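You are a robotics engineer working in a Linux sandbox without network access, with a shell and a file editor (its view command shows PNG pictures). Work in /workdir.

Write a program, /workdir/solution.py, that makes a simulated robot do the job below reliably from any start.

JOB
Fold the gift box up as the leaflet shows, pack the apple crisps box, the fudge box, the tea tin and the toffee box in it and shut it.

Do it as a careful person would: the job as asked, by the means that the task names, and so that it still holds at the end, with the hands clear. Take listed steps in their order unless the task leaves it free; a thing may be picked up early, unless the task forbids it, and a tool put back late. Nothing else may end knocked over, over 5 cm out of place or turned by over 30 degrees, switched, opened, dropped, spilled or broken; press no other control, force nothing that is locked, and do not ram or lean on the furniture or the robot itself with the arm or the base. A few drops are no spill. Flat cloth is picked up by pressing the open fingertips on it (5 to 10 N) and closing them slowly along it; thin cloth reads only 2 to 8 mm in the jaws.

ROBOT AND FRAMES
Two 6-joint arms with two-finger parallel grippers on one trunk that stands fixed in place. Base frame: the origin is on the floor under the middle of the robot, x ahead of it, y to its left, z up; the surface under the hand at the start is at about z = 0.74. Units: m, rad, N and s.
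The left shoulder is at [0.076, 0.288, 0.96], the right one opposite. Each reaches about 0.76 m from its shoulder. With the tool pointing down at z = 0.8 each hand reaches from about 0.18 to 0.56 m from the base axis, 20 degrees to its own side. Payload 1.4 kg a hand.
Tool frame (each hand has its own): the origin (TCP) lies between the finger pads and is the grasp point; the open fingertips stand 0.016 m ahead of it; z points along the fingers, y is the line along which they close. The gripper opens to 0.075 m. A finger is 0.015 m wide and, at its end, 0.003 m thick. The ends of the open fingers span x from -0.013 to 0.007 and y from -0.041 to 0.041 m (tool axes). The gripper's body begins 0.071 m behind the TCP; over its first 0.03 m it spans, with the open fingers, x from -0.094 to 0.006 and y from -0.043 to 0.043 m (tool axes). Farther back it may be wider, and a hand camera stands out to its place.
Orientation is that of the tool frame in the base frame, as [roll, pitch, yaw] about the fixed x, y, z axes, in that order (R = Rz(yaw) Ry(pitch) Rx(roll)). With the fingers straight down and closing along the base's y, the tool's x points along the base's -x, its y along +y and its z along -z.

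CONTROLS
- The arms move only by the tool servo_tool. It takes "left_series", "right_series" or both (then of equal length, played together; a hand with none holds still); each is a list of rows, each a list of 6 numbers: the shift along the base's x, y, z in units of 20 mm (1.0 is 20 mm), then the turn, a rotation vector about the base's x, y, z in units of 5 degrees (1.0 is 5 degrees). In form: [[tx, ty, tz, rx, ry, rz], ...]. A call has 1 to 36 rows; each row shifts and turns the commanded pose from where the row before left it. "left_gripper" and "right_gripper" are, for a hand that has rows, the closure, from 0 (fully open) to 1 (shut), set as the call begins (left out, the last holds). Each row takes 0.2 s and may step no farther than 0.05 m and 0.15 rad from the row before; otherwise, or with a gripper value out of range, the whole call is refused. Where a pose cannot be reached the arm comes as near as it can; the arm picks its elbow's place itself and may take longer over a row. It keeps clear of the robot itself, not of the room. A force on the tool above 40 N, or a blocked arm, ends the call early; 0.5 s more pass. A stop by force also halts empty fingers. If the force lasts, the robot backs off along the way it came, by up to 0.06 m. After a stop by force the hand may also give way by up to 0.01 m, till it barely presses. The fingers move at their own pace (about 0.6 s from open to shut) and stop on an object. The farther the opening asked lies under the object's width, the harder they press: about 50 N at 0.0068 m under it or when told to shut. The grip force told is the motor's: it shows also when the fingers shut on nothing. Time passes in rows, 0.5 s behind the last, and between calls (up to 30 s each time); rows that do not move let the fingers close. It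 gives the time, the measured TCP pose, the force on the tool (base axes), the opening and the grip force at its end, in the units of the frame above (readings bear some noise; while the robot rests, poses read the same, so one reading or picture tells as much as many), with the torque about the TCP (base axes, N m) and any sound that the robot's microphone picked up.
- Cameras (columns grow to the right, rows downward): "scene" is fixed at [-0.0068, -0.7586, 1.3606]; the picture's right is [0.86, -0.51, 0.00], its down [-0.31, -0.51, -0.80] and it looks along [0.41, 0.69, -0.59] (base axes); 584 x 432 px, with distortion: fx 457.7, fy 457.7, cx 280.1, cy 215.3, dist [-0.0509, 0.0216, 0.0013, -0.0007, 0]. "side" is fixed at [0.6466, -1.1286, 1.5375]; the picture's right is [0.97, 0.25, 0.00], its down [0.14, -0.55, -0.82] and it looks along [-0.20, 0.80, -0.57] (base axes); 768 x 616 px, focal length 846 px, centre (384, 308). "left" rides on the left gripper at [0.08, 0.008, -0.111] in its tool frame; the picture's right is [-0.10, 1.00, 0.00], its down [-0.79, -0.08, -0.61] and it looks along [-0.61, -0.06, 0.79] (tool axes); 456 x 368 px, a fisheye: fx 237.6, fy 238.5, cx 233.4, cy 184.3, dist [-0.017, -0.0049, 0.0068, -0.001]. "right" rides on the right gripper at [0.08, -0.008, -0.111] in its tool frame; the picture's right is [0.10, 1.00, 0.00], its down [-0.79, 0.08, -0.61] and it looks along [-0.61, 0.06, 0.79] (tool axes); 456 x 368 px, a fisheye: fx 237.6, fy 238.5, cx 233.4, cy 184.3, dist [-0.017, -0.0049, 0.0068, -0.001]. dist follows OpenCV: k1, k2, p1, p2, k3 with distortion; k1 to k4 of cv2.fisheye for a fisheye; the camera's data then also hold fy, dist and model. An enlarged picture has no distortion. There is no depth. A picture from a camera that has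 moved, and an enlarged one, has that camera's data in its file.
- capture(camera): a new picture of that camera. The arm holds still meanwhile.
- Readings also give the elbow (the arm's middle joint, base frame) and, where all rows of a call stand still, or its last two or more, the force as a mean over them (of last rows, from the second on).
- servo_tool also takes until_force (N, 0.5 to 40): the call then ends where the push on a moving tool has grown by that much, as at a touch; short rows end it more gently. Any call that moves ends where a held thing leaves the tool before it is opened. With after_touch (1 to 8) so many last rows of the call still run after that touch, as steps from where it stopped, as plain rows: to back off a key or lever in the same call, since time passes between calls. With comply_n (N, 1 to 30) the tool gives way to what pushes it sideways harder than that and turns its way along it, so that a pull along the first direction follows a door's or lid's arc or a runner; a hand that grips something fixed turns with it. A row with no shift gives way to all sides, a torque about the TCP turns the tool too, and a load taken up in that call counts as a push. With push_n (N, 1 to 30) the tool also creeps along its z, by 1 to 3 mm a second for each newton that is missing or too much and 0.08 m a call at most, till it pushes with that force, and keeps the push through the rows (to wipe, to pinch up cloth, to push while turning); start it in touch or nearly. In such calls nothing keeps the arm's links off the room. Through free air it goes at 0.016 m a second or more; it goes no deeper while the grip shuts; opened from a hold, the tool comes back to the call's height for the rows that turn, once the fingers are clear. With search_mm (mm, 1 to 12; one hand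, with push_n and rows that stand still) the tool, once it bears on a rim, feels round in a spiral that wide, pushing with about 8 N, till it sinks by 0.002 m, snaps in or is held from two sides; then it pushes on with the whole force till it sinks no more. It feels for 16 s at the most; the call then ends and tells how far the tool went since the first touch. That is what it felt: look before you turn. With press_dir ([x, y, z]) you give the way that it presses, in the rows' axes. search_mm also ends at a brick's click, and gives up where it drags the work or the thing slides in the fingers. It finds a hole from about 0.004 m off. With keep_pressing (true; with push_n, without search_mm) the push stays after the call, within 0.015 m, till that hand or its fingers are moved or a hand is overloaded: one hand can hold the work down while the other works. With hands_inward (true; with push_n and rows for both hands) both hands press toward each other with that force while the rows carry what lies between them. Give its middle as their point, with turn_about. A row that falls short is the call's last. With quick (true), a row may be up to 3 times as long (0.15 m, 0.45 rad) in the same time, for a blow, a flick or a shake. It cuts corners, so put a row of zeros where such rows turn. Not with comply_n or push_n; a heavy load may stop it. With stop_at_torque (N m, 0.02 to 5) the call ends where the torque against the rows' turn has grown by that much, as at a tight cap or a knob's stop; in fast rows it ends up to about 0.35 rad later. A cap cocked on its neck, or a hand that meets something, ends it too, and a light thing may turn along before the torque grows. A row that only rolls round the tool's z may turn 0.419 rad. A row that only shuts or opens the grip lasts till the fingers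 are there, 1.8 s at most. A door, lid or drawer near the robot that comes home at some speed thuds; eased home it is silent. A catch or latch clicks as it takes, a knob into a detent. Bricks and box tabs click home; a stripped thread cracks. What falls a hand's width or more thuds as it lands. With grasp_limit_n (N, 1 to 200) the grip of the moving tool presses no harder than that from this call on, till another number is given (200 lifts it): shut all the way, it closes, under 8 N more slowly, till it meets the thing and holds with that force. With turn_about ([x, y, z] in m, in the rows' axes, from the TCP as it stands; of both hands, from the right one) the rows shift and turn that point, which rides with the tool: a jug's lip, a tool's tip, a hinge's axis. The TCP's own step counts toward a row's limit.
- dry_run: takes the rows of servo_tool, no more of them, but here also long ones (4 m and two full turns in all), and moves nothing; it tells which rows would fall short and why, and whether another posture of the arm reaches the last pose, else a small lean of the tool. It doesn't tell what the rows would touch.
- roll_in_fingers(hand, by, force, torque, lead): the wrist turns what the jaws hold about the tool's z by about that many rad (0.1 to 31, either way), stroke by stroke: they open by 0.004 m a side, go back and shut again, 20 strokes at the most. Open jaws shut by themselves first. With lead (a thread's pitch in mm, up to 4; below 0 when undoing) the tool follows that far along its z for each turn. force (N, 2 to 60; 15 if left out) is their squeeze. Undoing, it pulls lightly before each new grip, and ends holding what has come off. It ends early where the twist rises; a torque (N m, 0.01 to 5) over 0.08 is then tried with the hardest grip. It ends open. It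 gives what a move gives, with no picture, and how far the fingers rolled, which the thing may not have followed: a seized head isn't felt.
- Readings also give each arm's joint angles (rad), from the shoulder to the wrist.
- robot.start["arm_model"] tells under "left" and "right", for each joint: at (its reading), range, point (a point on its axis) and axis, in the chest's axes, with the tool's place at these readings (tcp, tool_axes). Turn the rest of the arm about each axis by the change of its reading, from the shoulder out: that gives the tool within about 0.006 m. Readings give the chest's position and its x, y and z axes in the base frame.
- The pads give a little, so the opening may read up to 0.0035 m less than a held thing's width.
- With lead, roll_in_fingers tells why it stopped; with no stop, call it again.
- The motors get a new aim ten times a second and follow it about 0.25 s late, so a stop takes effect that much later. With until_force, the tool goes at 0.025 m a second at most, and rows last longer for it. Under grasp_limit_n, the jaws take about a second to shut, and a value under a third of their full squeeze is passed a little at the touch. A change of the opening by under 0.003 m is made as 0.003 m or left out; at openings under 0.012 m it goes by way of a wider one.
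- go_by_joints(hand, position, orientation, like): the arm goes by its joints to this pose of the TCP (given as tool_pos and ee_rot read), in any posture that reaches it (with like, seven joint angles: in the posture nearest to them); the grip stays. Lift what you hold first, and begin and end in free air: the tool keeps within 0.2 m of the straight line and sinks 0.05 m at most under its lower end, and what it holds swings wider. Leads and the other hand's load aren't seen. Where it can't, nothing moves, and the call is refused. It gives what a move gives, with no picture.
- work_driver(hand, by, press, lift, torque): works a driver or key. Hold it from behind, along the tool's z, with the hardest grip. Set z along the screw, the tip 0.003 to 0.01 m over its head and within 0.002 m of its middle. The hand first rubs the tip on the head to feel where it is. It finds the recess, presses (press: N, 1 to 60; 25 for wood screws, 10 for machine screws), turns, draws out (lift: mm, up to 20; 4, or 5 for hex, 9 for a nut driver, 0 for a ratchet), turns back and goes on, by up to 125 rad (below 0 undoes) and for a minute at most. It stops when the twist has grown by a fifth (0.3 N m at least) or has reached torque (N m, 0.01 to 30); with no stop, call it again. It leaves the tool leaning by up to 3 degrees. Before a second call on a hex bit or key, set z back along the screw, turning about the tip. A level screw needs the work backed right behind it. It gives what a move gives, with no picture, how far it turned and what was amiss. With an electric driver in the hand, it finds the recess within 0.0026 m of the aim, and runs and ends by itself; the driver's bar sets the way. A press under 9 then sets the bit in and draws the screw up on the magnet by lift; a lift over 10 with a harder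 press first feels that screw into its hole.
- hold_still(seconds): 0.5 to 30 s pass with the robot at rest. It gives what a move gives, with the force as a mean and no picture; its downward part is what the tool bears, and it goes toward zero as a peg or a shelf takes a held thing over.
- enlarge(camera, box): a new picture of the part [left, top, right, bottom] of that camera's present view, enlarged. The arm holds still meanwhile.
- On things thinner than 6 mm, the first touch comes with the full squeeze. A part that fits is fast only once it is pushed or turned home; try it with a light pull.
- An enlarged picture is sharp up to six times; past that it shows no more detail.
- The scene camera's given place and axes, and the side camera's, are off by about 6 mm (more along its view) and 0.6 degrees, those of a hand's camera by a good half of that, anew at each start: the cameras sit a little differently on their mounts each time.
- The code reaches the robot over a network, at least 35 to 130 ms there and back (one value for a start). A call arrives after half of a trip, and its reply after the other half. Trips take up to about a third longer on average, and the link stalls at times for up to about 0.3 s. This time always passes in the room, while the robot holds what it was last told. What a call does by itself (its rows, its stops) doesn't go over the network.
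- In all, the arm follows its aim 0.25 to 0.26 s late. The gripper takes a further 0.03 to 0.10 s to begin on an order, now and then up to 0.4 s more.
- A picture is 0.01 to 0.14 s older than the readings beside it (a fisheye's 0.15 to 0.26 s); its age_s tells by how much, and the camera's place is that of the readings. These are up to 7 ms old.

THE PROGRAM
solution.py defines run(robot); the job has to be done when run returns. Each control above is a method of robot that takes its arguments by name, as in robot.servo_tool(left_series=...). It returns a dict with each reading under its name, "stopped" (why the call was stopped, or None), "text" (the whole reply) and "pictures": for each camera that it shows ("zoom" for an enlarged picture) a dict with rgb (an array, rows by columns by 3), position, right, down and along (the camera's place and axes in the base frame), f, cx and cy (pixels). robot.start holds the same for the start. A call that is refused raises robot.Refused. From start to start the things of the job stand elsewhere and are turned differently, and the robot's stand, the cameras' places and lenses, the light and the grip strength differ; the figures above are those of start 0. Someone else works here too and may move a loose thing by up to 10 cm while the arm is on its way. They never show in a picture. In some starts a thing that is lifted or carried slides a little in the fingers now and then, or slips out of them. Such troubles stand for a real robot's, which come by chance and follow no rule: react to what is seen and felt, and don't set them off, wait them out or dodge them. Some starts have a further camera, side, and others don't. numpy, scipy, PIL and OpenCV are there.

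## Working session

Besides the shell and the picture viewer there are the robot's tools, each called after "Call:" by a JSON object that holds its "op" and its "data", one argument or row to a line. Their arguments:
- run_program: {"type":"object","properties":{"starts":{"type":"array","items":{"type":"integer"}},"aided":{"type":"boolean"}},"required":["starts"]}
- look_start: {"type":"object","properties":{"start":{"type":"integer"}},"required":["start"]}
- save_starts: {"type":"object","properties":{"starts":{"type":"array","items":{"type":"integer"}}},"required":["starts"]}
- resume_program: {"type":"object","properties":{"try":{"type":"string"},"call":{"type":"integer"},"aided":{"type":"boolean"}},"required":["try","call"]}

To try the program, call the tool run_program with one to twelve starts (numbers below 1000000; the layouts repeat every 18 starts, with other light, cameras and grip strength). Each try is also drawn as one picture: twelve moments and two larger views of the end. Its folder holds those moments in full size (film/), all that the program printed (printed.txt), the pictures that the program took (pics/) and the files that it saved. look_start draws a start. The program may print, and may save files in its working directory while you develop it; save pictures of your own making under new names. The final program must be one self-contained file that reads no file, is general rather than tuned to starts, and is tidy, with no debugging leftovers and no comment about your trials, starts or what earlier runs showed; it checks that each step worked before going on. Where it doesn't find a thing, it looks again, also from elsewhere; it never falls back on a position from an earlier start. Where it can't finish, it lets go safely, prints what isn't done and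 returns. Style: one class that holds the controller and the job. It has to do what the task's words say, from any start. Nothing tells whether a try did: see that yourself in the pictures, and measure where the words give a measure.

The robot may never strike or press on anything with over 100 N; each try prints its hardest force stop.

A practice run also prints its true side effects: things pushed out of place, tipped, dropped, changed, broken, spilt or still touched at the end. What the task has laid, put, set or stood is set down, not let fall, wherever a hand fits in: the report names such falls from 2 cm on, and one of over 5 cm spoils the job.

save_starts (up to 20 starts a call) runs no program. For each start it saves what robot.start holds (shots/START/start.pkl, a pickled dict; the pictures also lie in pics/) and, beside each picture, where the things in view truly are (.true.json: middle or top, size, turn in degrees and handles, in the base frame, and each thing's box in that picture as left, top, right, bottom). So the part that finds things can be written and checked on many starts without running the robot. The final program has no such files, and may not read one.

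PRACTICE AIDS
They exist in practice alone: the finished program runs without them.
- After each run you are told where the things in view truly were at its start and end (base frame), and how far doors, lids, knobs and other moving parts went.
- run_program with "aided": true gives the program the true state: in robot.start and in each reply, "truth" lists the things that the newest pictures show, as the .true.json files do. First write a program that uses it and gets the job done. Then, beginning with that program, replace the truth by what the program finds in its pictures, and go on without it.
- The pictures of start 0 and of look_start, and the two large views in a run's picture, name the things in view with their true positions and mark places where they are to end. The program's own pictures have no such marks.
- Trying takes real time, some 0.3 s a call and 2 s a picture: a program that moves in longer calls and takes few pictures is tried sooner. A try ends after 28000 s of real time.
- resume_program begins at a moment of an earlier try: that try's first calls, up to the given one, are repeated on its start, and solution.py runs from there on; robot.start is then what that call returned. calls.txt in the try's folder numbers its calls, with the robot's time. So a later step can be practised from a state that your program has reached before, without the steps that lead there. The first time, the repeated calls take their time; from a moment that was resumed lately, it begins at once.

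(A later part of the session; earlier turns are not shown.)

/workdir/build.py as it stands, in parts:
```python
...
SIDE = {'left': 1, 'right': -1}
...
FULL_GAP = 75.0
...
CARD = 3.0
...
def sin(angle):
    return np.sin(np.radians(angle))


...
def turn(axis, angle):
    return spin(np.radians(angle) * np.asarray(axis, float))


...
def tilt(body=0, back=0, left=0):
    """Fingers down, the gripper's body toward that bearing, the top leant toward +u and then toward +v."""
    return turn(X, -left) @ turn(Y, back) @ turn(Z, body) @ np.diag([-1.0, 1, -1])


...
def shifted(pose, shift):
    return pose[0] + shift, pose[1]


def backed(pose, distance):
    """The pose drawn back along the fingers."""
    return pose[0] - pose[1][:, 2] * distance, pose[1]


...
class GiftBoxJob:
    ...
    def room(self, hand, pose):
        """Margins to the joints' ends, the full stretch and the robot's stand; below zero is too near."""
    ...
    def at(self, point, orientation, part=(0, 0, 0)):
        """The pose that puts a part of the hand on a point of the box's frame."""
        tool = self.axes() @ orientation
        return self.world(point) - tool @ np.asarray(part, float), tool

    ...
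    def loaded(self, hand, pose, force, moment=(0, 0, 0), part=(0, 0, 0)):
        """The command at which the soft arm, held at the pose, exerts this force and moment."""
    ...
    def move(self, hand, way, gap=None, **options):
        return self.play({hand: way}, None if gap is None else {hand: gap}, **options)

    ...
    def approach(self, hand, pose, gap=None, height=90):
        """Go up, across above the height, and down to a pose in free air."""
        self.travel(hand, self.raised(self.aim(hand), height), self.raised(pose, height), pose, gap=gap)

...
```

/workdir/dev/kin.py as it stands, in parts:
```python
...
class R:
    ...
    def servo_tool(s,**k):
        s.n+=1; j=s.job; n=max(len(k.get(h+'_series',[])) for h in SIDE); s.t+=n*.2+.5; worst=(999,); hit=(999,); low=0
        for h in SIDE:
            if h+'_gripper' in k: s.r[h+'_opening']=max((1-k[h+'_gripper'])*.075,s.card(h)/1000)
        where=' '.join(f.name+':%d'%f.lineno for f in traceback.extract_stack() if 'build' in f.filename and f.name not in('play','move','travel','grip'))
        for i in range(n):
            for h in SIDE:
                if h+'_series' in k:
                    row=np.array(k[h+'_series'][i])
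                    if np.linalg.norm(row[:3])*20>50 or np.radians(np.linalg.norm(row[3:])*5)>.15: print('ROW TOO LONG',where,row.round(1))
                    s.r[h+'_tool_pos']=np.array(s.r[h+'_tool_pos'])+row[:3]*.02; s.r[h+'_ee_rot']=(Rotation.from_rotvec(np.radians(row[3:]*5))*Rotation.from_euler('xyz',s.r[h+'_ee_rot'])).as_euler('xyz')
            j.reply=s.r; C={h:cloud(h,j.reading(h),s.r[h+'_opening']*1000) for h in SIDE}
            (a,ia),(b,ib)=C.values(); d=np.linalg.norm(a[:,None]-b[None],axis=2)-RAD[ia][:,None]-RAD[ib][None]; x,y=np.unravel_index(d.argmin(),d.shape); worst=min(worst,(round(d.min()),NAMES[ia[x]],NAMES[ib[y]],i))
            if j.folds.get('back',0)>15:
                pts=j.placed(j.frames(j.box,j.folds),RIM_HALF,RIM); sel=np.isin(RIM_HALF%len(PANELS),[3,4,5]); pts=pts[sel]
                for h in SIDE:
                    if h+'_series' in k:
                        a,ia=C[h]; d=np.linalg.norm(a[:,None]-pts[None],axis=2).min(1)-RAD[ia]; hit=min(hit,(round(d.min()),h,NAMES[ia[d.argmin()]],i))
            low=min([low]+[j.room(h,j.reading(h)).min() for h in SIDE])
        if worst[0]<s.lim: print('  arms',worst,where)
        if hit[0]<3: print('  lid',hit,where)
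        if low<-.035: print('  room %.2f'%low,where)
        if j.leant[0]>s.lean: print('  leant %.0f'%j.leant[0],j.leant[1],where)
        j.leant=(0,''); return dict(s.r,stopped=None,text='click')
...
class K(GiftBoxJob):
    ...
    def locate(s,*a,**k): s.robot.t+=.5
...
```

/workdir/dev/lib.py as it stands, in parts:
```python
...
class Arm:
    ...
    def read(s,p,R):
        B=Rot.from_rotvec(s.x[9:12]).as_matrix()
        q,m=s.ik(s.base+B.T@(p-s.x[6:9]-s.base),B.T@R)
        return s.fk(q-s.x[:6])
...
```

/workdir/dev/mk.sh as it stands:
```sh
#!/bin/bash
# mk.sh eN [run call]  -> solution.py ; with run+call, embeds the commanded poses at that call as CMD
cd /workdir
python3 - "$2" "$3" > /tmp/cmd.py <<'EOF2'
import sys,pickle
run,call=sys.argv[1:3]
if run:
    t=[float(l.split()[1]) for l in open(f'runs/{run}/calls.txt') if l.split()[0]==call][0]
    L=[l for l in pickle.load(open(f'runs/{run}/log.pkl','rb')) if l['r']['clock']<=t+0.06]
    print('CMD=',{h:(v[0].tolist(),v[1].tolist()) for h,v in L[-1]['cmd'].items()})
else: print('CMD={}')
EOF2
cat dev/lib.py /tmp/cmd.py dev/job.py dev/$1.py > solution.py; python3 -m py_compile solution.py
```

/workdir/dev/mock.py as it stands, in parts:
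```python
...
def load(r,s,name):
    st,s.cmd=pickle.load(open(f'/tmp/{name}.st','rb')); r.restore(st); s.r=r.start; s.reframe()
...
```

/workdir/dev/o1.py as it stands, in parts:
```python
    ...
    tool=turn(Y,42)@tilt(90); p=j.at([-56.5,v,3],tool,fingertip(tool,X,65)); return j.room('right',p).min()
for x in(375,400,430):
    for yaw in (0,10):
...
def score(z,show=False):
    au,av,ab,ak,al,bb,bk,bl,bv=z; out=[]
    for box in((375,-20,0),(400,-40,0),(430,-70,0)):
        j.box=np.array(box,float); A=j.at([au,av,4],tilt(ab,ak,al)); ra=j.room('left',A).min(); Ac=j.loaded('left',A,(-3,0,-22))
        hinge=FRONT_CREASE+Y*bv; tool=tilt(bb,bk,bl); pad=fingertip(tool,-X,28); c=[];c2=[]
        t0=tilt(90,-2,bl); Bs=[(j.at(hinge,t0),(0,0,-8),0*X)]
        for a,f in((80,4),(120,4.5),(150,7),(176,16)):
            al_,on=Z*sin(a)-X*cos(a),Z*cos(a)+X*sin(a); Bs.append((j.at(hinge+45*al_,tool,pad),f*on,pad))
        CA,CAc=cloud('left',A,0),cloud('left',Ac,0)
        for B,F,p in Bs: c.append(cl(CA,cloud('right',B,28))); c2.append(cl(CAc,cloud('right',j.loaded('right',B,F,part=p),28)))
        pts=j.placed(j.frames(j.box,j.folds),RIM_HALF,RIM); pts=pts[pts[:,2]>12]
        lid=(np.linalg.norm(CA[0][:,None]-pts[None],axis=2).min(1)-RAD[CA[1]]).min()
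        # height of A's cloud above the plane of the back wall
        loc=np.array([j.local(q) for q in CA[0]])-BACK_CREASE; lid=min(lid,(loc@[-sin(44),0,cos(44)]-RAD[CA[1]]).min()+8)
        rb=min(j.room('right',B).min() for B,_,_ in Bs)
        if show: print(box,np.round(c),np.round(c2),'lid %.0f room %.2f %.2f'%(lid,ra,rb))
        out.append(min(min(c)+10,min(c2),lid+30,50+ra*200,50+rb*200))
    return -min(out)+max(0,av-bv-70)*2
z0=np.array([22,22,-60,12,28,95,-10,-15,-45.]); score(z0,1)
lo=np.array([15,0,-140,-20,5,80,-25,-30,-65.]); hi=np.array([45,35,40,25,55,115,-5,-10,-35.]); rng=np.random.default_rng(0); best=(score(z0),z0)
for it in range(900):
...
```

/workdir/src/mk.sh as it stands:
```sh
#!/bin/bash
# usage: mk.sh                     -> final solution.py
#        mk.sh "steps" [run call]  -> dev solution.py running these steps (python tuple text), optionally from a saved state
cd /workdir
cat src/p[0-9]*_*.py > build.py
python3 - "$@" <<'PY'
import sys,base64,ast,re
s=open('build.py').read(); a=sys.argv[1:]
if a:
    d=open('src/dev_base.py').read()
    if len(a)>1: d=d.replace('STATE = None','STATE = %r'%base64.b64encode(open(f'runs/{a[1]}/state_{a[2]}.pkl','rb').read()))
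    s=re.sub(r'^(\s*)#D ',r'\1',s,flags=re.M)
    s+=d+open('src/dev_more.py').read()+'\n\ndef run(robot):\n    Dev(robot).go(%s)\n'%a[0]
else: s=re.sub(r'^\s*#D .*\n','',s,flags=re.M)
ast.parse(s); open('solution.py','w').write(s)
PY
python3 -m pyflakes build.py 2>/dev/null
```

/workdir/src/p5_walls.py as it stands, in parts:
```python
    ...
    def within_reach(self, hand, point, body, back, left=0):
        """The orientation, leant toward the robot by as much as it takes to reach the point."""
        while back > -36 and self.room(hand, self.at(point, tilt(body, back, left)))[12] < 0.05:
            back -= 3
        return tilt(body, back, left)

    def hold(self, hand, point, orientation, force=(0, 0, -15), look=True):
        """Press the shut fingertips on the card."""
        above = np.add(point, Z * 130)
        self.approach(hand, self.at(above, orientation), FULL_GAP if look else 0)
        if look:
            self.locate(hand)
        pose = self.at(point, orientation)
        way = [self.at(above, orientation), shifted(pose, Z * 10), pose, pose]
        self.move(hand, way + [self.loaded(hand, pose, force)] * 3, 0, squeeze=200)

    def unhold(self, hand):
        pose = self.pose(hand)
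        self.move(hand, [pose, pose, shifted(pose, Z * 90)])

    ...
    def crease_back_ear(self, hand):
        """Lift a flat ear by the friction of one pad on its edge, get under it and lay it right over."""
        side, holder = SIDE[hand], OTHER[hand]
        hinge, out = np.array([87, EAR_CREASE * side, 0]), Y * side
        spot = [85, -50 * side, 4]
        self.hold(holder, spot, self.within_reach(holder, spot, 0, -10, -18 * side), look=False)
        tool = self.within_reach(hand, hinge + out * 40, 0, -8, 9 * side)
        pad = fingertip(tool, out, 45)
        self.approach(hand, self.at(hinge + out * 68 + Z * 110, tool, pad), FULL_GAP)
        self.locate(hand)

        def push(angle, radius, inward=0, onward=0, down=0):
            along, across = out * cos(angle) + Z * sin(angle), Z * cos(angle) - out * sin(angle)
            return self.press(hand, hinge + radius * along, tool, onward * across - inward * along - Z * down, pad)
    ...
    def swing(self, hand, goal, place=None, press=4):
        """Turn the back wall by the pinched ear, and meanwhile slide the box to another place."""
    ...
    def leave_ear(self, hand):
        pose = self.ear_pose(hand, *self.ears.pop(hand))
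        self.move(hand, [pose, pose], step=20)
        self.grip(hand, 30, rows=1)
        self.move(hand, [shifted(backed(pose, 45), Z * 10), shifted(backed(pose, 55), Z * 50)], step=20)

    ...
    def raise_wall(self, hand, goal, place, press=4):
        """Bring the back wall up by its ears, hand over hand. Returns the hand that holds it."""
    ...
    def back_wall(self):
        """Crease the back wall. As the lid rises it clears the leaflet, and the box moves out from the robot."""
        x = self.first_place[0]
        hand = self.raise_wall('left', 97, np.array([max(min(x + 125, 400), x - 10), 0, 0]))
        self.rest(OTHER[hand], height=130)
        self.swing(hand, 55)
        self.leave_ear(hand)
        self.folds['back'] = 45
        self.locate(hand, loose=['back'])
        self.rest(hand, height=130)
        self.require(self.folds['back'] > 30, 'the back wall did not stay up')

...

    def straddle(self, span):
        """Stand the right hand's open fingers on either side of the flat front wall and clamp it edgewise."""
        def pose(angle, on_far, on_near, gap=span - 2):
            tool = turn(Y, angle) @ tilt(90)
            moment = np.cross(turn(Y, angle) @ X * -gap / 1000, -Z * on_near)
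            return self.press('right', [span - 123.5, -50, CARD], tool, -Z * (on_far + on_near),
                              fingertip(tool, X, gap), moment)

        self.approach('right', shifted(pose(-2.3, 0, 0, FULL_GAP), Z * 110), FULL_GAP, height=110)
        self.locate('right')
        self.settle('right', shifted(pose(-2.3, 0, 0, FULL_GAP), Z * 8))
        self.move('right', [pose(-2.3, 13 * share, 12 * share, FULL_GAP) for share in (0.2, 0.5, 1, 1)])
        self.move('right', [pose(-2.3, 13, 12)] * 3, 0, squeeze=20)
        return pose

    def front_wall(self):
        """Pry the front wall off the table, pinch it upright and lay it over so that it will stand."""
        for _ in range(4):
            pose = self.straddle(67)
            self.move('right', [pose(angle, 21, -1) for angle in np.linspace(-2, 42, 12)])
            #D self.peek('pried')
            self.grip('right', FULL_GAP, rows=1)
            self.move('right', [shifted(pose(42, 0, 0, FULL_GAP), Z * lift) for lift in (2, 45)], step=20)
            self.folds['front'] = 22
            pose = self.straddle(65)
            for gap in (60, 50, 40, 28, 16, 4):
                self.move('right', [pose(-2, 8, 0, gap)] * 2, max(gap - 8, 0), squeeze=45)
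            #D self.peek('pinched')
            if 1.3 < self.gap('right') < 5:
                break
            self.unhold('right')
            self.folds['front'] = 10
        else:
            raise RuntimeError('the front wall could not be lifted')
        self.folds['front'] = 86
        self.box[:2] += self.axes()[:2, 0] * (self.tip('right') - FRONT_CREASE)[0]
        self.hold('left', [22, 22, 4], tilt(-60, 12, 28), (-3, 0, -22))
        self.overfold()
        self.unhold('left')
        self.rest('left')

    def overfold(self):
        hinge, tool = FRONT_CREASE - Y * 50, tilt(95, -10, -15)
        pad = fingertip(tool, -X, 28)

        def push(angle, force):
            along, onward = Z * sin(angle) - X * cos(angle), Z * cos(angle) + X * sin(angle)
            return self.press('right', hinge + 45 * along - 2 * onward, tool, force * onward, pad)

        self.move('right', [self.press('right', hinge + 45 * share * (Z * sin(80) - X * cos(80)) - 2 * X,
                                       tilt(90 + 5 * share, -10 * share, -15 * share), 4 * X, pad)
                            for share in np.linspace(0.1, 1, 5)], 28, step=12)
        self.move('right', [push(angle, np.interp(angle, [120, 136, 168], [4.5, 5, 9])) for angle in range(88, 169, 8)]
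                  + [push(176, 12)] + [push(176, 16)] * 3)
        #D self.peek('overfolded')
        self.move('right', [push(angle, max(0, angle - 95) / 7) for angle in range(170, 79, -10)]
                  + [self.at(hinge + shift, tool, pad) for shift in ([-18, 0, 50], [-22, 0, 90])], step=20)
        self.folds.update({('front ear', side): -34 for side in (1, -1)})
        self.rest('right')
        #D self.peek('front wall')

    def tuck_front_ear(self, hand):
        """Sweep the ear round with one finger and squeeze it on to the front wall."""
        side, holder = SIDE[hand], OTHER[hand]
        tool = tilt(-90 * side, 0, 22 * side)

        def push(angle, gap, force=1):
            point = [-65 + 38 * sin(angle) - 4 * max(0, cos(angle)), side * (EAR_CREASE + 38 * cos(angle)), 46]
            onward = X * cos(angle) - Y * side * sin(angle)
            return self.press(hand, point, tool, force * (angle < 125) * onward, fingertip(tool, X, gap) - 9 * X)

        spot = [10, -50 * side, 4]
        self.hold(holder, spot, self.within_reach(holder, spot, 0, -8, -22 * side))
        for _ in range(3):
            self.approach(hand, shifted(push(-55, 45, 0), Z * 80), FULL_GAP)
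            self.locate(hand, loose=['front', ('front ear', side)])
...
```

```bash
cd /workdir && python3 - <<'EOF'
p='src/p5_walls.py'; s=open(p).read()
def rep(a,b):
    global s
    assert a in s,a
    s=s.replace(a,b)
rep('''        above = np.add(point, Z * 130)
        self.approach(hand, self.at(above, orientation), FULL_GAP if look else 0)
        if look:
            self.locate(hand)
        pose = self.at(point, orientation)
        way = [self.at(above, orientation), shifted(pose, Z * 10), pose, pose]
        self.move(hand, way + [self.loaded(hand, pose, force)] * 3, 0, squeeze=200)
''','''        self.approach(hand, backed(self.at(point, orientation), 125), FULL_GAP if look else 0)
        if look:
            self.locate(hand)
        pose = self.at(point, orientation)
        way = [backed(pose, 125), backed(pose, 10), pose, pose]
        self.move(hand, way + [self.loaded(hand, pose, force)] * 3, 0, squeeze=200)
''')
rep("self.move(hand, [pose, pose, shifted(pose, Z * 90)])","self.move(hand, [pose, pose, backed(pose, 110)])")
rep('''        x = self.first_place[0]
        hand = self.raise_wall('left', 97, np.array([max(min(x + 125, 400), x - 10), 0, 0]))
''','''        x = min(self.first_place[0] + 110, 420)
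        hand = self.raise_wall('left', 97, np.array([x, -10, np.interp(x, [360, 420], [-8, -20])]))
''')
rep("def straddle(self, span):","def straddle(self, span, left):")
rep("turn(Y, angle) @ tilt(90)","turn(Y, angle) @ tilt(90, 0, left)")
rep("[span - 123.5, -50, CARD]","[span - 123.5, -57, CARD - 7 * sin(left)]")
rep("self.straddle(67)","self.straddle(67, 0)"); rep("self.straddle(65)","self.straddle(65, -22)")
rep("self.hold('left', [22, 22, 4], tilt(-60, 12, 28), (-3, 0, -22))","self.hold('left', [17, 6, 4], tilt(-60, 8, 35), (-3, 0, -22), look=False)")
rep("FRONT_CREASE - Y * 50, tilt(95, -10, -15)","FRONT_CREASE - Y * 60, tilt(105, -14, -26)")
rep("tilt(90 + 5 * share, -10 * share, -15 * share)","tilt(90 + 15 * share, -14 * share, -22 - 4 * share)")
rep("spot = [85, -50 * side, 4]\n        self.hold(holder, spot, self.within_reach(holder, spot, 0, -10, -18 * side), look=False)","spot = [85, -55 * side, 4]\n        self.hold(holder, spot, self.within_reach(holder, spot, 0, -10, -24 * side), look=False)")
open(p,'w').write(s)
p='dev/kin.py'; s=open(p).read()
rep("if j.folds.get('back',0)>15:","if j.folds.get('back',0)>15 and 'swing' not in where:")
open(p,'w').write(s)
EOF
src/mk.sh "'survey','clear_table','back_ears','back_wall','front_wall','front_ears'"; python3 dev/kin.py 3,16,10,5 back_ears,back_wall,front_wall,front_ears 2>&1 | cut -c1-130 | head -60
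```

```text
#### start 3 [ 404. -202.   30.]
== back_ears 82 t=206 [389.   0.   0.]
  leant 12 left back_wall:934 raise_wall:921 take_ear:854 approach:641
  leant 13 left back_wall:937 leave_ear:885
== back_wall 109 t=258 [420. -10. -20.]
  leant 12 left front_wall:981 hold:802 approach:641
  arms (42, 'palm', 'palm', 13) front_wall:981 hold:807
  lid (-7, 'left', 'J5', 17) front_wall:981 hold:807
  leant 12 left front_wall:981 hold:807
  arms (35, 'palm', 'fwide', 4) front_wall:982 overfold:994
  lid (-7, 'left', 'J5', 0) front_wall:983 unhold:811
  leant 19 left front_wall:984 rest:644 approach:641
== front_wall 134 t=320 [408.  -6. -20.]
  leant 9 right front_ears:1039 tuck_front_ear:1019 approach:641
  leant 9 right front_ears:1039 tuck_front_ear:1021
  leant 9 right front_ears:1039 tuck_front_ear:1022
== front_ears 156 t=391 [408.  -6. -20.]
#### start 16 [248.  49.  21.]
  leant 21 left back_ears:909 stand_back_ear:897 crease_back_ear:820 hold:807
  leant 11 right back_ears:914 stand_back_ear:897 crease_back_ear:820 hold:807
== back_ears 83 t=193 [233.   0.   0.]
  leant 12 right back_wall:934 raise_wall:925 swing:877
  lid (-9, 'right', 'J5', 0) back_wall:934 raise_wall:923 leave_ear:883
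  leant 12 right back_wall:934 raise_wall:923 leave_ear:883
  lid (-4, 'right', 'palm', 0) back_wall:934 raise_wall:923 leave_ear:884
  arms (-2, 'J5', 'J5', 4) back_wall:934 raise_wall:923 leave_ear:885
  lid (1, 'right', 'palm', 0) back_wall:934 raise_wall:923 leave_ear:885
  room -0.04 back_wall:934 raise_wall:923 leave_ear:885
  leant 26 right back_wall:934 raise_wall:923 leave_ear:885
== back_wall 110 t=245 [358. -10.  -8.]
  leant 8 right front_wall:963 straddle:956
  leant 10 right front_wall:963 straddle:957
  leant 25 right front_wall:964
  leant 7 right front_wall:969 straddle:953 approach:641
  leant 7 right front_wall:969 straddle:955 settle:387
  leant 49 right front_wall:969 straddle:956
  leant 54 right front_wall:969 straddle:957
  leant 12 right front_wall:971
  leant 9 right front_wall:971
  arms (39, 'palm', 'palm', 14) front_wall:981 hold:807
  arms (35, 'palm', 'fwide', 4) front_wall:982 overfold:994
== front_wall 135 t=315 [344.  -8.  -8.]
  leant 70 right front_ears:1039 tuck_front_ear:1019 approach:641
  leant 70 right front_ears:1039 tuck_front_ear:1021
  leant 70 right front_ears:1039 tuck_front_ear:1022
== front_ears 157 t=382 [344.  -8.  -8.]
#### start 10 [ 450. -113.    1.]
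  leant 11 left back_ears:909 stand_back_ear:897 crease_back_ear:838
  leant 11 left back_ears:909 stand_back_ear:897 crease_back_ear:840
== back_ears 83 t=216 [435.   0.   0.]
  leant 16 right back_wall:934 raise_wall:921 take_ear:854 approach:641
  leant 13 left back_wall:937 leave_ear:885
== back_wall 110 t=267 [420. -10. -20.]
  leant 12 left front_wall:981 hold:802 approach:641
  arms (42, 'palm', 'palm', 13) front_wall:981 hold:807
  lid (-7, 'left', 'J5', 17) front_wall:981 hold:807
  leant 12 left front_wall:981 hold:807
  arms (35, 'palm', 'fwide', 4) front_wall:982 overfold:994
  lid (-7, 'left', 'J5', 0) front_wall:983 unhold:811
  leant 19 left front_wall:984 rest:644 approach:641
```

```bash
cd /workdir && sed -i 's/for box in((375,-20,0),(400,-40,0),(430,-70,0)):/for box in((382,-8,-12),(412,-6,-20)):/; s/^for x in(375,400,430):/for x in():/; s/lo=np.array(\[15,0,-140,-20,5,80,-25,-30,-65.\]); hi=np.array(\[45,35,40,25,55,115,-5,-10,-35.\])/lo=np.array([15,0,-140,-20,5,90,-25,-26,-62.]); hi=np.array([45,35,40,25,55,108,-5,-10,-35.])/; s/z0=np.array(\[22,22,-60,12,28,95,-10,-15,-45.\])/z0=np.array([17,6,-60,8,35,105,-14,-26,-60.])/' dev/o1.py && timeout 500 python3 dev/o1.py
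```

```text
(382, -8, -12) [52. 83. 56. 41. 35.] [61. 52. 50. 51. 58.] lid 25 room 0.44 0.21
(412, -6, -20) [52. 75. 56. 41. 35.] [63. 53. 47. 50. 57.] lid 25 room 0.13 0.36
-57.74711080663841 [ 15.   0. -51.  10.  35. 105. -25. -25. -62.]
(382, -8, -12) [56. 89. 67. 55. 49.] [75. 70. 58. 63. 82.] lid 28 room 0.35 0.15
(412, -6, -20) [56. 74. 67. 55. 49.] [72. 71. 59. 61. 82.] lid 28 room 0.04 0.19
```

```bash
cd /workdir && python3 - <<'EOF'
p='src/p5_walls.py'; s=open(p).read()
def rep(a,b):
    global s
    assert a in s,a
    s=s.replace(a,b)
rep('''        x = min(self.first_place[0] + 110, 420)
        hand = self.raise_wall('left', 97, np.array([x, -10, np.interp(x, [360, 420], [-8, -20])]))
''','''        x = min(self.first_place[0] + 140, 420)
        hand = self.raise_wall('left', 93, np.array([x, -10, np.interp(x, [385, 420], [-10, -20])]))
''')
rep("[17, 6, 4], tilt(-60, 8, 35)","[16, 2, 4], tilt(-55, 9, 35)")
rep("FRONT_CREASE - Y * 60, tilt(105, -14, -26)","FRONT_CREASE - Y * 62, tilt(105, -22, -25)")
rep("tilt(90 + 15 * share, -14 * share, -22 - 4 * share)","tilt(90 + 15 * share, -22 * share, -25)")
rep("self.straddle(65, -22)","self.straddle(65, -20)")
rep("self.move(hand, [shifted(backed(pose, 45), Z * 10), shifted(backed(pose, 55), Z * 50)], step=20)",
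    "self.move(hand, [shifted(backed(pose, 40), Z * 10), shifted(backed(pose, 45), [0, 40 * SIDE[hand], 50])], step=20)")
rep("self.folds['back'] = 45","self.folds['back'] = 42")
rep("self.swing(hand, 55)","self.swing(hand, 60)")
open(p,'w').write(s)
EOF
src/mk.sh "'survey','clear_table','back_ears','back_wall','front_wall','front_ears'"; python3 dev/kin.py 16,5 back_wall,front_wall,front_ears 2>&1 | cut -c1-130 | grep -v "approach\|lid" | head -30
```

```text
#### start 16 [248.  49.  21.]
== back_wall 102 t=233 [388. -10. -11.]
  leant 22 right front_wall:969 straddle:956
  leant 12 right front_wall:969 straddle:957
  arms (43, 'palm', 'palm', 12) front_wall:981 hold:807
  arms (42, 'palm', 'fwide', 4) front_wall:982 overfold:994
== front_wall 127 t=301 [374.  -7. -11.]
  leant 18 right front_ears:1039 tuck_front_ear:1021
  leant 18 right front_ears:1039 tuck_front_ear:1022
== front_ears 149 t=369 [374.  -7. -11.]
#### start 5 [304. -66. -29.]
== back_wall 91 t=217 [420. -10. -20.]
  leant 22 left front_wall:981 hold:807
  arms (44, 'palm', 'fwide', 4) front_wall:982 overfold:994
== front_wall 116 t=280 [409.  -6. -20.]
  leant 9 right front_ears:1039 tuck_front_ear:1021
  leant 9 right front_ears:1039 tuck_front_ear:1022
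== front_ears 138 t=350 [409.  -6. -20.]
```

```bash
cd /workdir && python3 - <<'EOF'
p='src/p5_walls.py'; s=open(p).read()
def rep(a,b):
    global s
    assert a in s,a
    s=s.replace(a,b)
rep('''        self.move('right', [pose(-2.3, 13 * share, 12 * share, FULL_GAP) for share in (0.2, 0.5, 1, 1)])
        self.move('right', [pose(-2.3, 13, 12)] * 3, 0, squeeze=20)
        return pose
''','''        return pose
''')
rep('''flat front wall and clamp it edgewise."""''','''front wall. Returns their poses under load."""''')
rep('''            pose = self.straddle(67, 0)
''','''            pose = self.straddle(67, 0)
            self.move('right', [pose(-2.3, 13 * share, 12 * share, FULL_GAP) for share in (0.2, 0.5, 1, 1)])
            self.move('right', [pose(-2.3, 13, 12)] * 3, 0, squeeze=20)
''')
rep('''            pose = self.straddle(65, -20)
''','''            pose = self.straddle(65, -20)
            self.move('right', [pose(-2.3, force, 0, FULL_GAP) for force in (2, 6, 10, 10)])
''')
rep('''        tool = tilt(-90 * side, 0, 22 * side)

        def push(angle, gap, force=1):
''','''
        def push(angle, gap, force=1):
            tool = tilt(-90 * side, np.interp(angle, [-55, 30], [12, 0]), 22 * side)
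''')
open(p,'w').write(s)
EOF
src/mk.sh "'survey','clear_table','back_ears','back_wall','front_wall','front_ears'"; python3 dev/kin.py 16 front_wall,front_ears 2>&1 | cut -c1-130 | grep -v "approach\|lid" | head -30
```

```text
#### start 16 [248.  49.  21.]
  arms (43, 'palm', 'palm', 12) front_wall:982 hold:807
  arms (42, 'palm', 'fwide', 4) front_wall:983 overfold:995
== front_wall 126 t=298 [374.  -7. -11.]
  leant 13 right front_ears:1040 tuck_front_ear:1022
  leant 13 right front_ears:1040 tuck_front_ear:1023
== front_ears 148 t=366 [374.  -7. -11.]
```

Call:
{"op": "run_program", "data": {
  "starts": [10,16],
  "aided": true
}}

```text
start 10: the program ran to its end; ended at 304 s after 170 calls; force stops 0; side effects: none; picture: runs/089_start10/film.png
truly, at the start (base frame, m): gift box middle [0.45, -0.113, 0.741], turned -89.0 degrees; apple crisps box middle [0.632, 0.336, 0.755], turned 84.0 degrees; gift box inside top [0.454, -0.113, 0.743], turned -89.0 degrees; fudge box middle [0.504, 0.205, 0.753], turned -9.0 degrees; tea tin middle [0.453, -0.414, 0.756], turned 147.0 degrees; toffee box middle [0.737, -0.493, 0.752], turned -46.0 degrees; gift box right inner wall middle [0.453, -0.317, 0.741], turned to 0.0 degrees (shut 90.0, open 0.0); gift box right wall top middle [0.452, -0.283, 0.741], turned to 0.0 degrees (shut 90.0, open 0.0); gift box right front ear middle [0.36, -0.242, 0.741], turned to -0.0 degrees (shut 90.0, open 0.0); gift box right outer wall middle [0.452, -0.248, 0.741], turned to 0.0 degrees (shut 90.0, open 0.0); gift box left inner wall middle [0.447, 0.091, 0.741], turned to 0.0 degrees (shut 90.0, open 0.0)
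truly, at the end (base frame, m): gift box middle [0.45, -0.113, 0.741], turned -89.0 degrees; apple crisps box middle [0.392, 0.439, 0.755], turned -53.0 degrees; gift box inside top [0.454, -0.113, 0.743], turned -89.0 degrees; fudge box middle [0.495, 0.467, 0.753], turned 126.0 degrees; tea tin middle [0.393, -0.444, 0.756], turned -126.0 degrees; toffee box middle [0.775, -0.467, 0.752], turned -47.0 degrees; gift box right inner wall middle [0.453, -0.317, 0.741], turned to 0.0 degrees (shut 90.0, open 0.0); gift box right lid wing middle [0.637, -0.226, 0.741], turned to 0.0 degrees (shut 90.0, open 0.0); gift box right back ear middle [0.543, -0.239, 0.741], turned to 0.0 degrees (shut 90.0, open 0.0); gift box right wall top middle [0.452, -0.283, 0.741], turned to 0.0 degrees (shut 90.0, open 0.0); gift box right outer wall middle [0.452, -0.248, 0.741], turned to 0.0 degrees (shut 90.0, open 0.0); gift box left inner wall middle [0.447, 0.091, 0.741], turned to 0.0 degrees (shut 90.0, open 0.0); gift box right front ear middle [0.36, -0.242, 0.741], turned to -0.0 degrees (shut 90.0, open 0.0); gift box lid middle [0.634, -0.111, 0.741], turned to -0.0 degrees (shut 90.0, open 0.0); gift box back wall middle [0.543, -0.112, 0.741], turned to -0.0 degrees (shut 90.0, open 0.0); gift box tuck flap middle [0.722, -0.11, 0.741], turned to -0.0 degrees (shut 90.0, open 0.0)
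truly, parts that move: gift box right inner wall turns from 90 (shut) to 0 (open) degrees: 0 at the start, 0 to 0 on the way, 0 at the end; gift box right wall top turns from 90 (shut) to 0 (open) degrees: 0 at the start, 0 to 0 on the way, 0 at the end; gift box right front ear turns from 90 (shut) to 0 (open) degrees: -0 at the start, -0 to -0 on the way, -0 at the end; gift box right outer wall turns from 90 (shut) to 0 (open) degrees: 0 at the start, 0 to 0 on the way, 0 at the end; gift box left inner wall turns from 90 (shut) to 0 (open) degrees: 0 at the start, 0 to 0 on the way, 0 at the end; gift box left wall top turns from 90 (shut) to 0 (open) degrees: 0 at the start, 0 to 0 on the way, 0 at the end; gift box left front ear turns from 90 (shut) to 0 (open) degrees: -0 at the start, -0 to -0 on the way, -0 at the end; gift box left outer wall turns from 90 (shut) to 0 (open) degrees: 0 at the start, 0 to 0 on the way, 0 at the end
  t=129
  [84] sight apple crisps box misfit 0.021 [632. 342.  83.] true [0.632, 0.336, 0.755] 84.0 0 gaps 75.0 75.0
  [87] sight apple crisps box misfit 0.013 [631. 342.  83.] true [0.632, 0.336, 0.755] 84.0 0 gaps 75.0 75.0
  [93] sight apple crisps box misfit 0.027 [632. 340.  66.] true [0.633, 0.334, 0.756] 68.0 2 gaps 44.7 75.0
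  [101] sight apple crisps box misfit 0.018 [388. 446. 126.] true [0.392, 0.439, 0.755] -53.0 0 gaps 74.7 75.0
  [104] sight fudge box misfit 0.018 [501. 211. 170.] true [0.504, 0.205, 0.753] -9.0 0 gaps 74.7 75.0
  [107] sight fudge box misfit 0.013 [501. 211. 170.] true [0.504, 0.205, 0.753] -9.0 0 gaps 74.7 75.0
  [113] sight fudge box misfit 0.018 [500. 212. 169.] true [0.504, 0.206, 0.753] -9.0 0 gaps 40.8 75.0
  [120] sight fudge box misfit 0.015 [493. 475. 126.] true [0.495, 0.467, 0.753] 126.0 0 gaps 74.7 75.0
  [125] sight tea tin misfit 0.037 [ 449. -413.  146.] true [0.453, -0.414, 0.756] 147.0 0 gaps 74.7 75.0
  [128] sight tea tin misfit 0.037 [ 449. -412.  147.] true [0.453, -0.414, 0.756] 147.0 0 gaps 74.7 75.0
  [134] sight tea tin misfit 0.039 [ 448. -411.  -32.] true [0.453, -0.414, 0.756] 147.0 0 gaps 74.7 43.8
  [141] sight tea tin misfit 0.031 [ 388. -444.   53.] true [0.393, -0.444, 0.756] -126.0 0 gaps 74.7 74.7
  [144] sight toffee box misfit 0.047 [ 737. -493.  131.] true [0.737, -0.493, 0.752] -46.0 0 gaps 74.7 74.7
  [147] sight toffee box misfit 0.022 [ 741. -496.  134.] true [0.737, -0.493, 0.752] -46.0 0 gaps 74.7 74.7
  [153] sight toffee box misfit 0.017 [ 757. -497.  151.] true [0.745, -0.495, 0.752] -31.0 0 gaps 74.7 43.8
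  [158] sight toffee box misfit 0.064 [ 747. -497.  154.] true [0.745, -0.495, 0.752] -31.0 0 gaps 74.7 75.0
  [161] sight toffee box misfit 0.013 [ 750. -498.  149.] true [0.745, -0.495, 0.752] -31.0 0 gaps 74.7 75.0
  [169] sight toffee box misfit 0.047 [ 779. -469.  131.] true [0.775, -0.467, 0.752] -47.0 0 gaps 74.7 75.0

    self.park(name)
    ~~~~~~~~~^^^^^^
  File "solution.py", line 762, in park
    offset, tool = self.pick(hand, name)
                   ~~~~~~~~~^^^^^^^^^^^^
  File "solution.py", line 730, in pick
    self.approach(hand, backed(self.grasp(hand, name)[0], 45 if near else 120), FULL_GAP, height=45)
                               ~~~~~~~~~~^^^^^^^^^^^^
  File "solution.py", line 723, in grasp
    raise RuntimeError('the %s is out of reach' % name)
RuntimeError: the toffee box is out of reach

  [170] failed:  | true-est [0. 0. 0.] tilt 0 gaps 74.7 75.0

start 16: the program ran to its end; ended at 801 s after 469 calls; force stops 0; side effects: none; picture: runs/089_start16/film.png
truly, at the start (base frame, m): gift box middle [0.248, 0.049, 0.741], turned -69.0 degrees; apple crisps box middle [0.44, 0.392, 0.755], turned 29.0 degrees; gift box inside top [0.252, 0.051, 0.743], turned -69.0 degrees; fudge box middle [0.281, 0.407, 0.753], turned 106.0 degrees; tea tin middle [0.544, -0.263, 0.756], turned 13.0 degrees; toffee box middle [0.259, -0.307, 0.752], turned -44.0 degrees; gift box left lid wing middle [0.379, 0.224, 0.741], turned to 0.0 degrees (shut 90.0, open 0.0); gift box left back ear middle [0.287, 0.201, 0.741], turned to 0.0 degrees (shut 90.0, open 0.0); gift box lid middle [0.42, 0.116, 0.741], turned to -0.0 degrees (shut 90.0, open 0.0); gift box back wall middle [0.335, 0.083, 0.741], turned to -0.0 degrees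 (shut 90.0, open 0.0); gift box left outer wall middle [0.199, 0.175, 0.741], turned to 0.0 degrees (shut 90.0, open 0.0); gift box left wall top middle [0.186, 0.207, 0.741], turned to 0.0 degrees (shut 90.0, open 0.0); gift box tuck flap middle [0.502, 0.148, 0.741], turned to -0.0 degrees (shut 90.0, open 0.0); gift box left inner wall middle [0.174, 0.239, 0.741], turned to 0.0 degrees (shut 90.0, open 0.0); gift box right lid wing middle [0.463, 0.009, 0.741], turned to 0.0 degrees (shut 90.0, open 0.0); gift box left front ear middle [0.116, 0.135, 0.741], turned to -0.0 degrees (shut 90.0, open 0.0)
truly, at the end (base frame, m): gift box middle [0.396, -0.014, 0.742], turned -103.0 degrees; apple crisps box middle [0.363, 0.47, 0.755], turned -55.0 degrees; gift box inside top [0.4, -0.015, 0.743], turned -103.0 degrees; fudge box middle [0.466, 0.443, 0.753], turned -55.0 degrees; tea tin middle [0.407, -0.445, 0.756], turned 53.0 degrees; toffee box middle [0.302, -0.447, 0.752], turned -125.0 degrees; gift box right inner wall middle [0.351, -0.213, 0.742], turned to -0.0 degrees (shut 90.0, open 0.0); gift box right wall top middle [0.359, -0.179, 0.742], turned to -0.0 degrees (shut 90.0, open 0.0); gift box left inner wall middle [0.442, 0.185, 0.743], turned to -0.0 degrees (shut 90.0, open 0.0); gift box right outer wall middle [0.366, -0.145, 0.742], turned to 0.3 degrees (shut 90.0, open 0.0); gift box left wall top middle [0.434, 0.152, 0.742], turned to -0.0 degrees (shut 90.0, open 0.0); gift box right front ear middle [0.335, -0.102, 0.776], turned to 90.7 degrees (shut 90.0, open 0.0); gift box right back ear middle [0.444, -0.125, 0.781], turned to 94.7 degrees (shut 90.0, open 0.0); gift box left front ear middle [0.379, 0.092, 0.776], turned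 to 90.8 degrees (shut 90.0, open 0.0); gift box right lid wing middle [0.53, -0.163, 0.812], turned to 0.1 degrees (shut 90.0, open 0.0); gift box left outer wall middle [0.426, 0.118, 0.742], turned to 0.6 degrees (shut 90.0, open 0.0)
truly, parts that move: gift box left lid wing turns from 90 (shut) to 0 (open) degrees: 0 at the start, 0 to 0 on the way, 0 at the end; gift box left back ear turns from 90 (shut) to 0 (open) degrees: 0 at the start, 0 to 172 on the way, 92.7 at the end; gift box lid turns from 90 (shut) to 0 (open) degrees: -0 at the start, -1 to 5.7 on the way, 0.6 at the end; gift box back wall turns from 90 (shut) to 0 (open) degrees: -0 at the start, -0.2 to 92.2 on the way, 34.2 at the end; gift box left outer wall turns from 90 (shut) to 0 (open) degrees: 0 at the start, -0.1 to 1.1 on the way, 0.6 at the end; gift box left wall top turns from 90 (shut) to 0 (open) degrees: 0 at the start, 0 to 0 on the way, -0 at the end; gift box tuck flap turns from 90 (shut) to 0 (open) degrees: -0 at the start, -0 to -0 on the way, -0 at the end; gift box left inner wall turns from 90 (shut) to 0 (open) degrees: 0 at the start, 0 to 0 on the way, -0 at the end
is now the measured one []
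  !! call 412 servo_tool stopped in row 2 (right hand): the held thing left the tool; the commanded pose is now the measured one []
  !! call 414 servo_tool stopped in row 2 (right hand): the held thing left the tool; the commanded pose is now the measured one []
  [417] pinched: fw=88 rbe=90 bw=40 lbe=91 | true-est [ 0.1  5.6 -0.1] tilt 0 gaps 30.0 2.2
  [422] overfolded: rfe=-78 fw=161 bw=40 rbe=90 lbe=91 lfe=-78 | true-est [ 0.7  5.5 -0.1] tilt 0 gaps 0.0 27.8
  [425] front wall: bw=40 fw=87 lbe=91 rbe=90 lfe=-39 rfe=-39 | true-est [ 0.7  5.5 -0.1] tilt 0 gaps 0.0 28.0
== front_wall  call 427  t=714
  [430] align r n 255 [390.9  -1.9 -11.3] moved [ 0.8  4.5 -0.7] sd [1.2 1.2 0.2] 
       true-est [-0.   1.   0.6] rfe=-39 rbe=90 fw=87 bw=40 lbe=91
  [434] align l n 106 [ 3.899e+02 -1.000e-01 -1.120e+01] moved [-1.   1.8  0.1] sd [1.4 1.5 0.3] front=84(1) front ear+1=-41(1)
       true-est [ 1.  -3.8  0.4] rbe=120 bw=34 fw=87 lfe=-39 rfe=-39 lbe=91
  [438] align lsr n 345 [390.2  -8.7 -11.1] moved [-0.7 -6.7  0.2] sd [0.8 0.9 0.1] front=93(0) front ear+1=-41(1)
       true-est [0.7 4.8 0.4] rbe=120 bw=34 fw=87 lfe=-39 rfe=-39 lbe=91
  [438] align lsr n 345 [390.2  -8.8 -11.1] moved [-0.8 -6.9  0.2] sd [0.8 0.9 0.1] front=93(0) front ear+1=-41(1)
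       true-est [0.8 4.9 0.4] rbe=120 bw=34 fw=87 lfe=-39 rfe=-39 lbe=91
  [443] tucked: lfe=172 fw=89 rbe=127 bw=34 rfe=-39 lbe=91 | true-est [ 1.8 -4.2 -0.6] tilt 0 gaps 4.3 0.0
  [448] ear free: rfe=-39 rbe=95 lfe=91 | true-est [ 1.8 -4.2 -0.6] tilt 0 gaps 34.3 0.0
  [451] align l n 227 [392.3 -13.7 -12.2] moved [ 2.1 -5.  -1.1] sd [1.3 1.2 0.2] 
       true-est [-0.3  0.8  0.5] lfe=91 lbe=91 fw=82 bw=34 rbe=95
  [455] align r n 96 [392.2 -14.5 -13.5] moved [-0.  -0.8 -1.2] sd [1.4 1.5 0.3] front=84(1) front ear-1=-39(1)
       true-est [0.7 2.7 1.7] lfe=91 lbe=116 bw=28 fw=82 rfe=-39 rbe=95 lid=6
  [459] align rsl n 377 [392.4 -12.  -12.8] moved [ 0.1  1.7 -0.6] sd [0.8 0.9 0.1] front=83(0) front ear-1=-40(1)
       true-est [0.6 0.1 1.1] lfe=91 lbe=116 bw=28 fw=82 rfe=-39 rbe=95 lid=5
  [459] align rsl n 379 [392.4 -12.  -12.8] moved [ 0.1  1.7 -0.6] sd [0.8 0.9 0.1] front=83(0) front ear-1=-40(1)
       true-est [0.5 0.1 1.1] lfe=91 lbe=116 bw=28 fw=82 rfe=-39 rbe=95 lid=5
  [464] tucked: rfe=172 lfe=91 lbe=118 fw=90 bw=28 | true-est [0.5 2.1 0.1] tilt 0 gaps 0.0 4.5
  [469] ear free: rfe=91 rbe=95 lfe=91 | true-est [0.5 2.1 0.1] tilt 0 gaps 0.0 34.5
== front_ears  call 469  t=801
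```

```bash
cd /workdir && grep -v "sight\|^ *$" runs/089_start16/printed.txt | cut -c1-170 | head -90; grep -c sight runs/089_start16/printed.txt
```

```text
  adjust 24 [244.6  52.4  21.3] [1.1 1.6 1.7 1.5 1.7 1.6 1.4 0.7 1.4 1.6 1.6 2.1 1.7 1.7 1.3 2.1 1.7 1.
 1.2 1.  1.9 2.8 2.2 0.4]
  [81] surveyed:  | true-est [0. 0. 0.] tilt 0 gaps 75.0 75.0
== survey  call 81  t=124
== clear_table  call 159  t=265
  [164] align r n 164 [245.1  51.8  21.4] moved [ 0.5 -0.6  0.2] sd [1.3 1.2 0.2] 
       true-est [-0.5  1.6 -0.2] 
  [168] ear up: rbe=48 | true-est [-0.5  1.6 -0.2] tilt 0 gaps 0.0 44.2
  [171] ear over: rbe=172 | true-est [-0.5  1.6 -0.2] tilt 0 gaps 0.0 43.7
  [175] ear free: rbe=85 | true-est [-0.5  1.6 -0.2] tilt 0 gaps 0.0 43.7
  [178] align r n 200 [245.6  51.1  21.5] moved [ 0.5 -0.7  0. ] sd [1.2 1.3 0.2] 
       true-est [-0.9  2.2 -0.2] rbe=85
  [188] align r n 204 [230.3   2.3  -0. ] moved [ 0.7  2.3 -0. ] sd [1.3 1.2 0.2] 
       true-est [-1.5  2.   0.3] rbe=89
  [194] align l n 172 [ 2.298e+02  3.800e+00 -1.000e-01] moved [-0.6  1.5 -0.1] sd [1.3 1.2 0.2] 
       true-est [-0.9  0.5  0.4] rbe=73
  [198] ear up: lbe=53 rbe=73 | true-est [-0.9 -0.5  0.4] tilt 0 gaps 45.2 0.0
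  [201] ear over: lbe=172 rbe=73 | true-est [-0.9 -0.5  0.4] tilt 0 gaps 45.0 0.0
  [205] ear free: lbe=93 | true-est [-0.9 -0.5  0.4] tilt 0 gaps 45.0 0.0
  [208] align l n 205 [ 2.294e+02  3.000e+00 -1.000e-01] moved [-0.4 -0.8 -0. ] sd [1.2 1.3 0.2] 
       true-est [-0.5  0.3  0.4] lbe=93 rbe=75
== back_ears  call 215  t=388
  [218] align l n 223 [2.282e+02 4.700e+00 1.000e-01] moved [-1.1  1.7  0.2] sd [1.3 1.3 0.2] 
       true-est [ 0.7 -1.4  0.2] lbe=90 rbe=75
  [224] stroke: lbe=90 bw=30 | true-est [-51.7   8.8  -0.7] tilt 0 gaps 2.0 0.0
  [227] align r n 17 [379.8 -14.6 -15.2] moved [-4.8 -4.6 -5.2] sd [2.6 1.7 0.6] back=71(1)
       true-est [-46.9  13.4   4.5] lbe=90 bw=30 rbe=75
  [231] align rsl n 215 [334.7  -1.7 -10.6] moved [-50.    8.3  -0.6] sd [0.9 0.9 0.2] back=61(1)
       true-est [-1.7  0.5 -0.1] lbe=90 bw=30 rbe=75
  [231] align rsl n 65 [418.9 -35.1  12. ] moved [ 34.2 -25.1  22. ] sd [1.4 1.  0.3] back=55(0)
       true-est [-86.   33.9 -22.7] lbe=90 bw=30 rbe=75
  [240] stroke: rbe=90 bw=56 lbe=85 | true-est [-8.7  3.   1.3] tilt 0 gaps 30.0 2.0
  [243] align l n 96 [384.4  -6.8  -7.3] moved [-0.2  3.2  2.7] sd [1.4 1.3 0.3] back=68(1)
       true-est [-8.5 -0.2 -1.5] rbe=90 lbe=85 bw=56
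  [247] align lsr n 423 [376.3  -8.2  -9.3] moved [-8.4  1.8  0.7] sd [0.8 0.9 0.1] back=74(0)
       true-est [-0.3  1.3  0.5] rbe=90 lbe=85 bw=56
  [247] align lsr n 423 [376.3  -8.2  -9.3] moved [-8.4  1.8  0.7] sd [0.8 0.9 0.1] back=74(0)
       true-est [-0.3  1.2  0.5] rbe=90 lbe=85 bw=56
  [256] stroke: lbe=90 rbe=90 bw=65 | true-est [-6.7  3.   0.3] tilt 0 gaps 2.0 30.0
  [259] align r n 156 [379.2  -8.5 -10.5] moved [-5.4  1.5 -0.5] sd [1.4 1.2 0.3] back=65(0)
       true-est [-1.3  1.6  0.8] lbe=90 rbe=90 bw=65
  [268] stroke: rbe=90 bw=79 lbe=90 | true-est [-6.7  3.   0.3] tilt 0 gaps 30.0 2.0
  [271] align l n 195 [379.1  -8.8  -9.6] moved [-5.5  1.2  0.4] sd [1.3 1.2 0.2] back=79(0)
       true-est [-1.2  1.9 -0.1] rbe=90 bw=79 lbe=90
  [280] stroke: lbe=90 bw=92 rbe=90 | true-est [-4.7  3.1  0.3] tilt 0 gaps 2.0 30.0
  [287] align l n 199 [382.6  -7.1 -10.1] moved [-2.1  2.9 -0.1] sd [1.4 1.3 0.2] back=46(0)
       true-est [-2.6 -0.9  0.4] lbe=91 bw=45
== back_wall  call 288  t=494
  [291] align r n 151 [378.7  -8.8 -10.2] moved [-3.9 -1.7 -0.1] sd [1.3 1.2 0.2] 
       true-est [1.2 0.8 0.5] rbe=90 bw=45 lbe=91
  [297] pried: fw=3 rbe=90 bw=44 lbe=91 | true-est [-2.8  4.8 -0.5] tilt 0 gaps 30.0 0.0
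  [302] align r n 119 [374.4  -4.6 -10.9] moved [-4.3  4.1 -0.7] sd [1.3 1.2 0.2] 
       true-est [ 2.5 -0.3  0.2] fw=3 rbe=90 bw=44 lbe=91
  [306] align rsl n 525 [375.9  -5.1 -10.9] moved [-2.9  3.6 -0.6] sd [0.9 0.9 0.1] 
       true-est [1.1 0.2 0.1] fw=3 rbe=90 bw=44 lbe=91
  [306] align rsl n 524 [375.9  -5.1 -10.9] moved [-2.9  3.7 -0.6] sd [0.9 0.9 0.1] 
       true-est [1.1 0.1 0.1] fw=3 rbe=90 bw=44 lbe=91
  [316] pinched: rbe=90 bw=43 lbe=91 | true-est [-2.9  1.2  0.1] tilt 0 gaps 30.0 0.0
  [320] align r n 119 [371.5  -5.7 -11.3] moved [-4.3 -0.5 -0.4] sd [1.3 1.2 0.2] 
       true-est [1.4 1.7 0.6] fw=3 rbe=90 bw=43 lbe=91
  [324] align rsl n 503 [372.6  -5.  -11.2] moved [-3.3  0.2 -0.4] sd [0.9 0.9 0.1] 
       true-est [0.3 1.  0.5] fw=3 rbe=90 bw=43 lbe=91
  [324] align rsl n 503 [372.5  -5.  -11.2] moved [-3.3  0.2 -0.4] sd [0.9 0.9 0.1] 
       true-est [0.4 1.  0.5] fw=3 rbe=90 bw=43 lbe=91
  [329] pried: fw=43 rbe=90 bw=43 lbe=91 | true-est [0.3 1.  0.5] tilt 0 gaps 30.0 58.7
  [334] align r n 134 [370.5  -4.  -11.5] moved [-2.   1.  -0.2] sd [1.2 1.2 0.2] 
       true-est [ 2.4 -0.   0.8] fw=17 rbe=90 bw=43 lbe=91
  [338] align rsl n 509 [372.   -4.1 -11.4] moved [-0.6  0.8 -0.1] sd [0.9 0.9 0.1] 
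       true-est [0.9 0.2 0.6] fw=17 rbe=90 bw=43 lbe=91
  [338] align rsl n 512 [372.   -4.  -11.3] moved [-0.6  0.9 -0.1] sd [0.9 0.9 0.1] 
       true-est [0.9 0.1 0.6] fw=17 rbe=90 bw=43 lbe=91
  [348] pinched: fw=8 row=2 rbe=90 bw=42 lbe=91 | true-est [-5.1  1.   0.6] tilt 8 gaps 30.0 0.0
  [352] align r n 131 [365.7  -4.6 -11.2] moved [-6.2 -0.5  0.1] sd [1.3 1.3 0.2] 
       true-est [2.2 1.5 0.5] fw=13 rbe=90 bw=42 lbe=91
  [356] align rsl n 536 [367.2  -3.8 -11.2] moved [-4.8  0.2  0.1] sd [0.9 0.9 0.1] 
       true-est [0.8 0.8 0.5] fw=13 rbe=90 bw=42 lbe=91
  [356] align rsl n 533 [367.2  -3.8 -11.2] moved [-4.8  0.2  0.1] sd [0.9 0.9 0.1] 
       true-est [0.8 0.8 0.5] fw=13 rbe=90 bw=42 lbe=91
  [362] pried: fw=51 rbe=90 bw=42 lbe=91 | true-est [0.8 0.8 0.5] tilt 0 gaps 30.0 58.5
  [367] align r n 140 [365.8  -3.3 -11.1] moved [-1.3  0.5  0.1] sd [1.2 1.2 0.2] 
       true-est [2.1 0.3 0.4] fw=22 rbe=90 bw=42 lbe=91
  [371] align rsl n 521 [366.5  -2.3 -11.2] moved [-0.6  1.5  0. ] sd [0.9 0.9 0.1] 
       true-est [ 1.4 -0.7  0.5] fw=22 rbe=90 bw=42 lbe=91
  [371] align rsl n 521 [366.6  -2.3 -11.2] moved [-0.6  1.6  0. ] sd [0.9 0.9 0.1] 
       true-est [ 1.3 -0.7  0.5] fw=22 rbe=90 bw=42 lbe=91
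  [381] pinched: fw=11 rbe=90 bw=41 lbe=91 | true-est [23.4 -3.6  0.5] tilt 11 gaps 30.0 0.0
  [385] align r n 124 [389.8  -7.3 -10.5] moved [23.3 -5.   0.7] sd [1.2 1.3 0.2] 
       true-est [ 1.1  1.4 -0.2] fw=16 rbe=90 bw=39 lbe=91
  [389] align rsl n 538 [391.2  -7.1 -10.5] moved [24.7 -4.7  0.7] sd [0.9 0.9 0.1] 
       true-est [-0.3  1.2 -0.2] fw=16 rbe=90 bw=39 lbe=91
20
```

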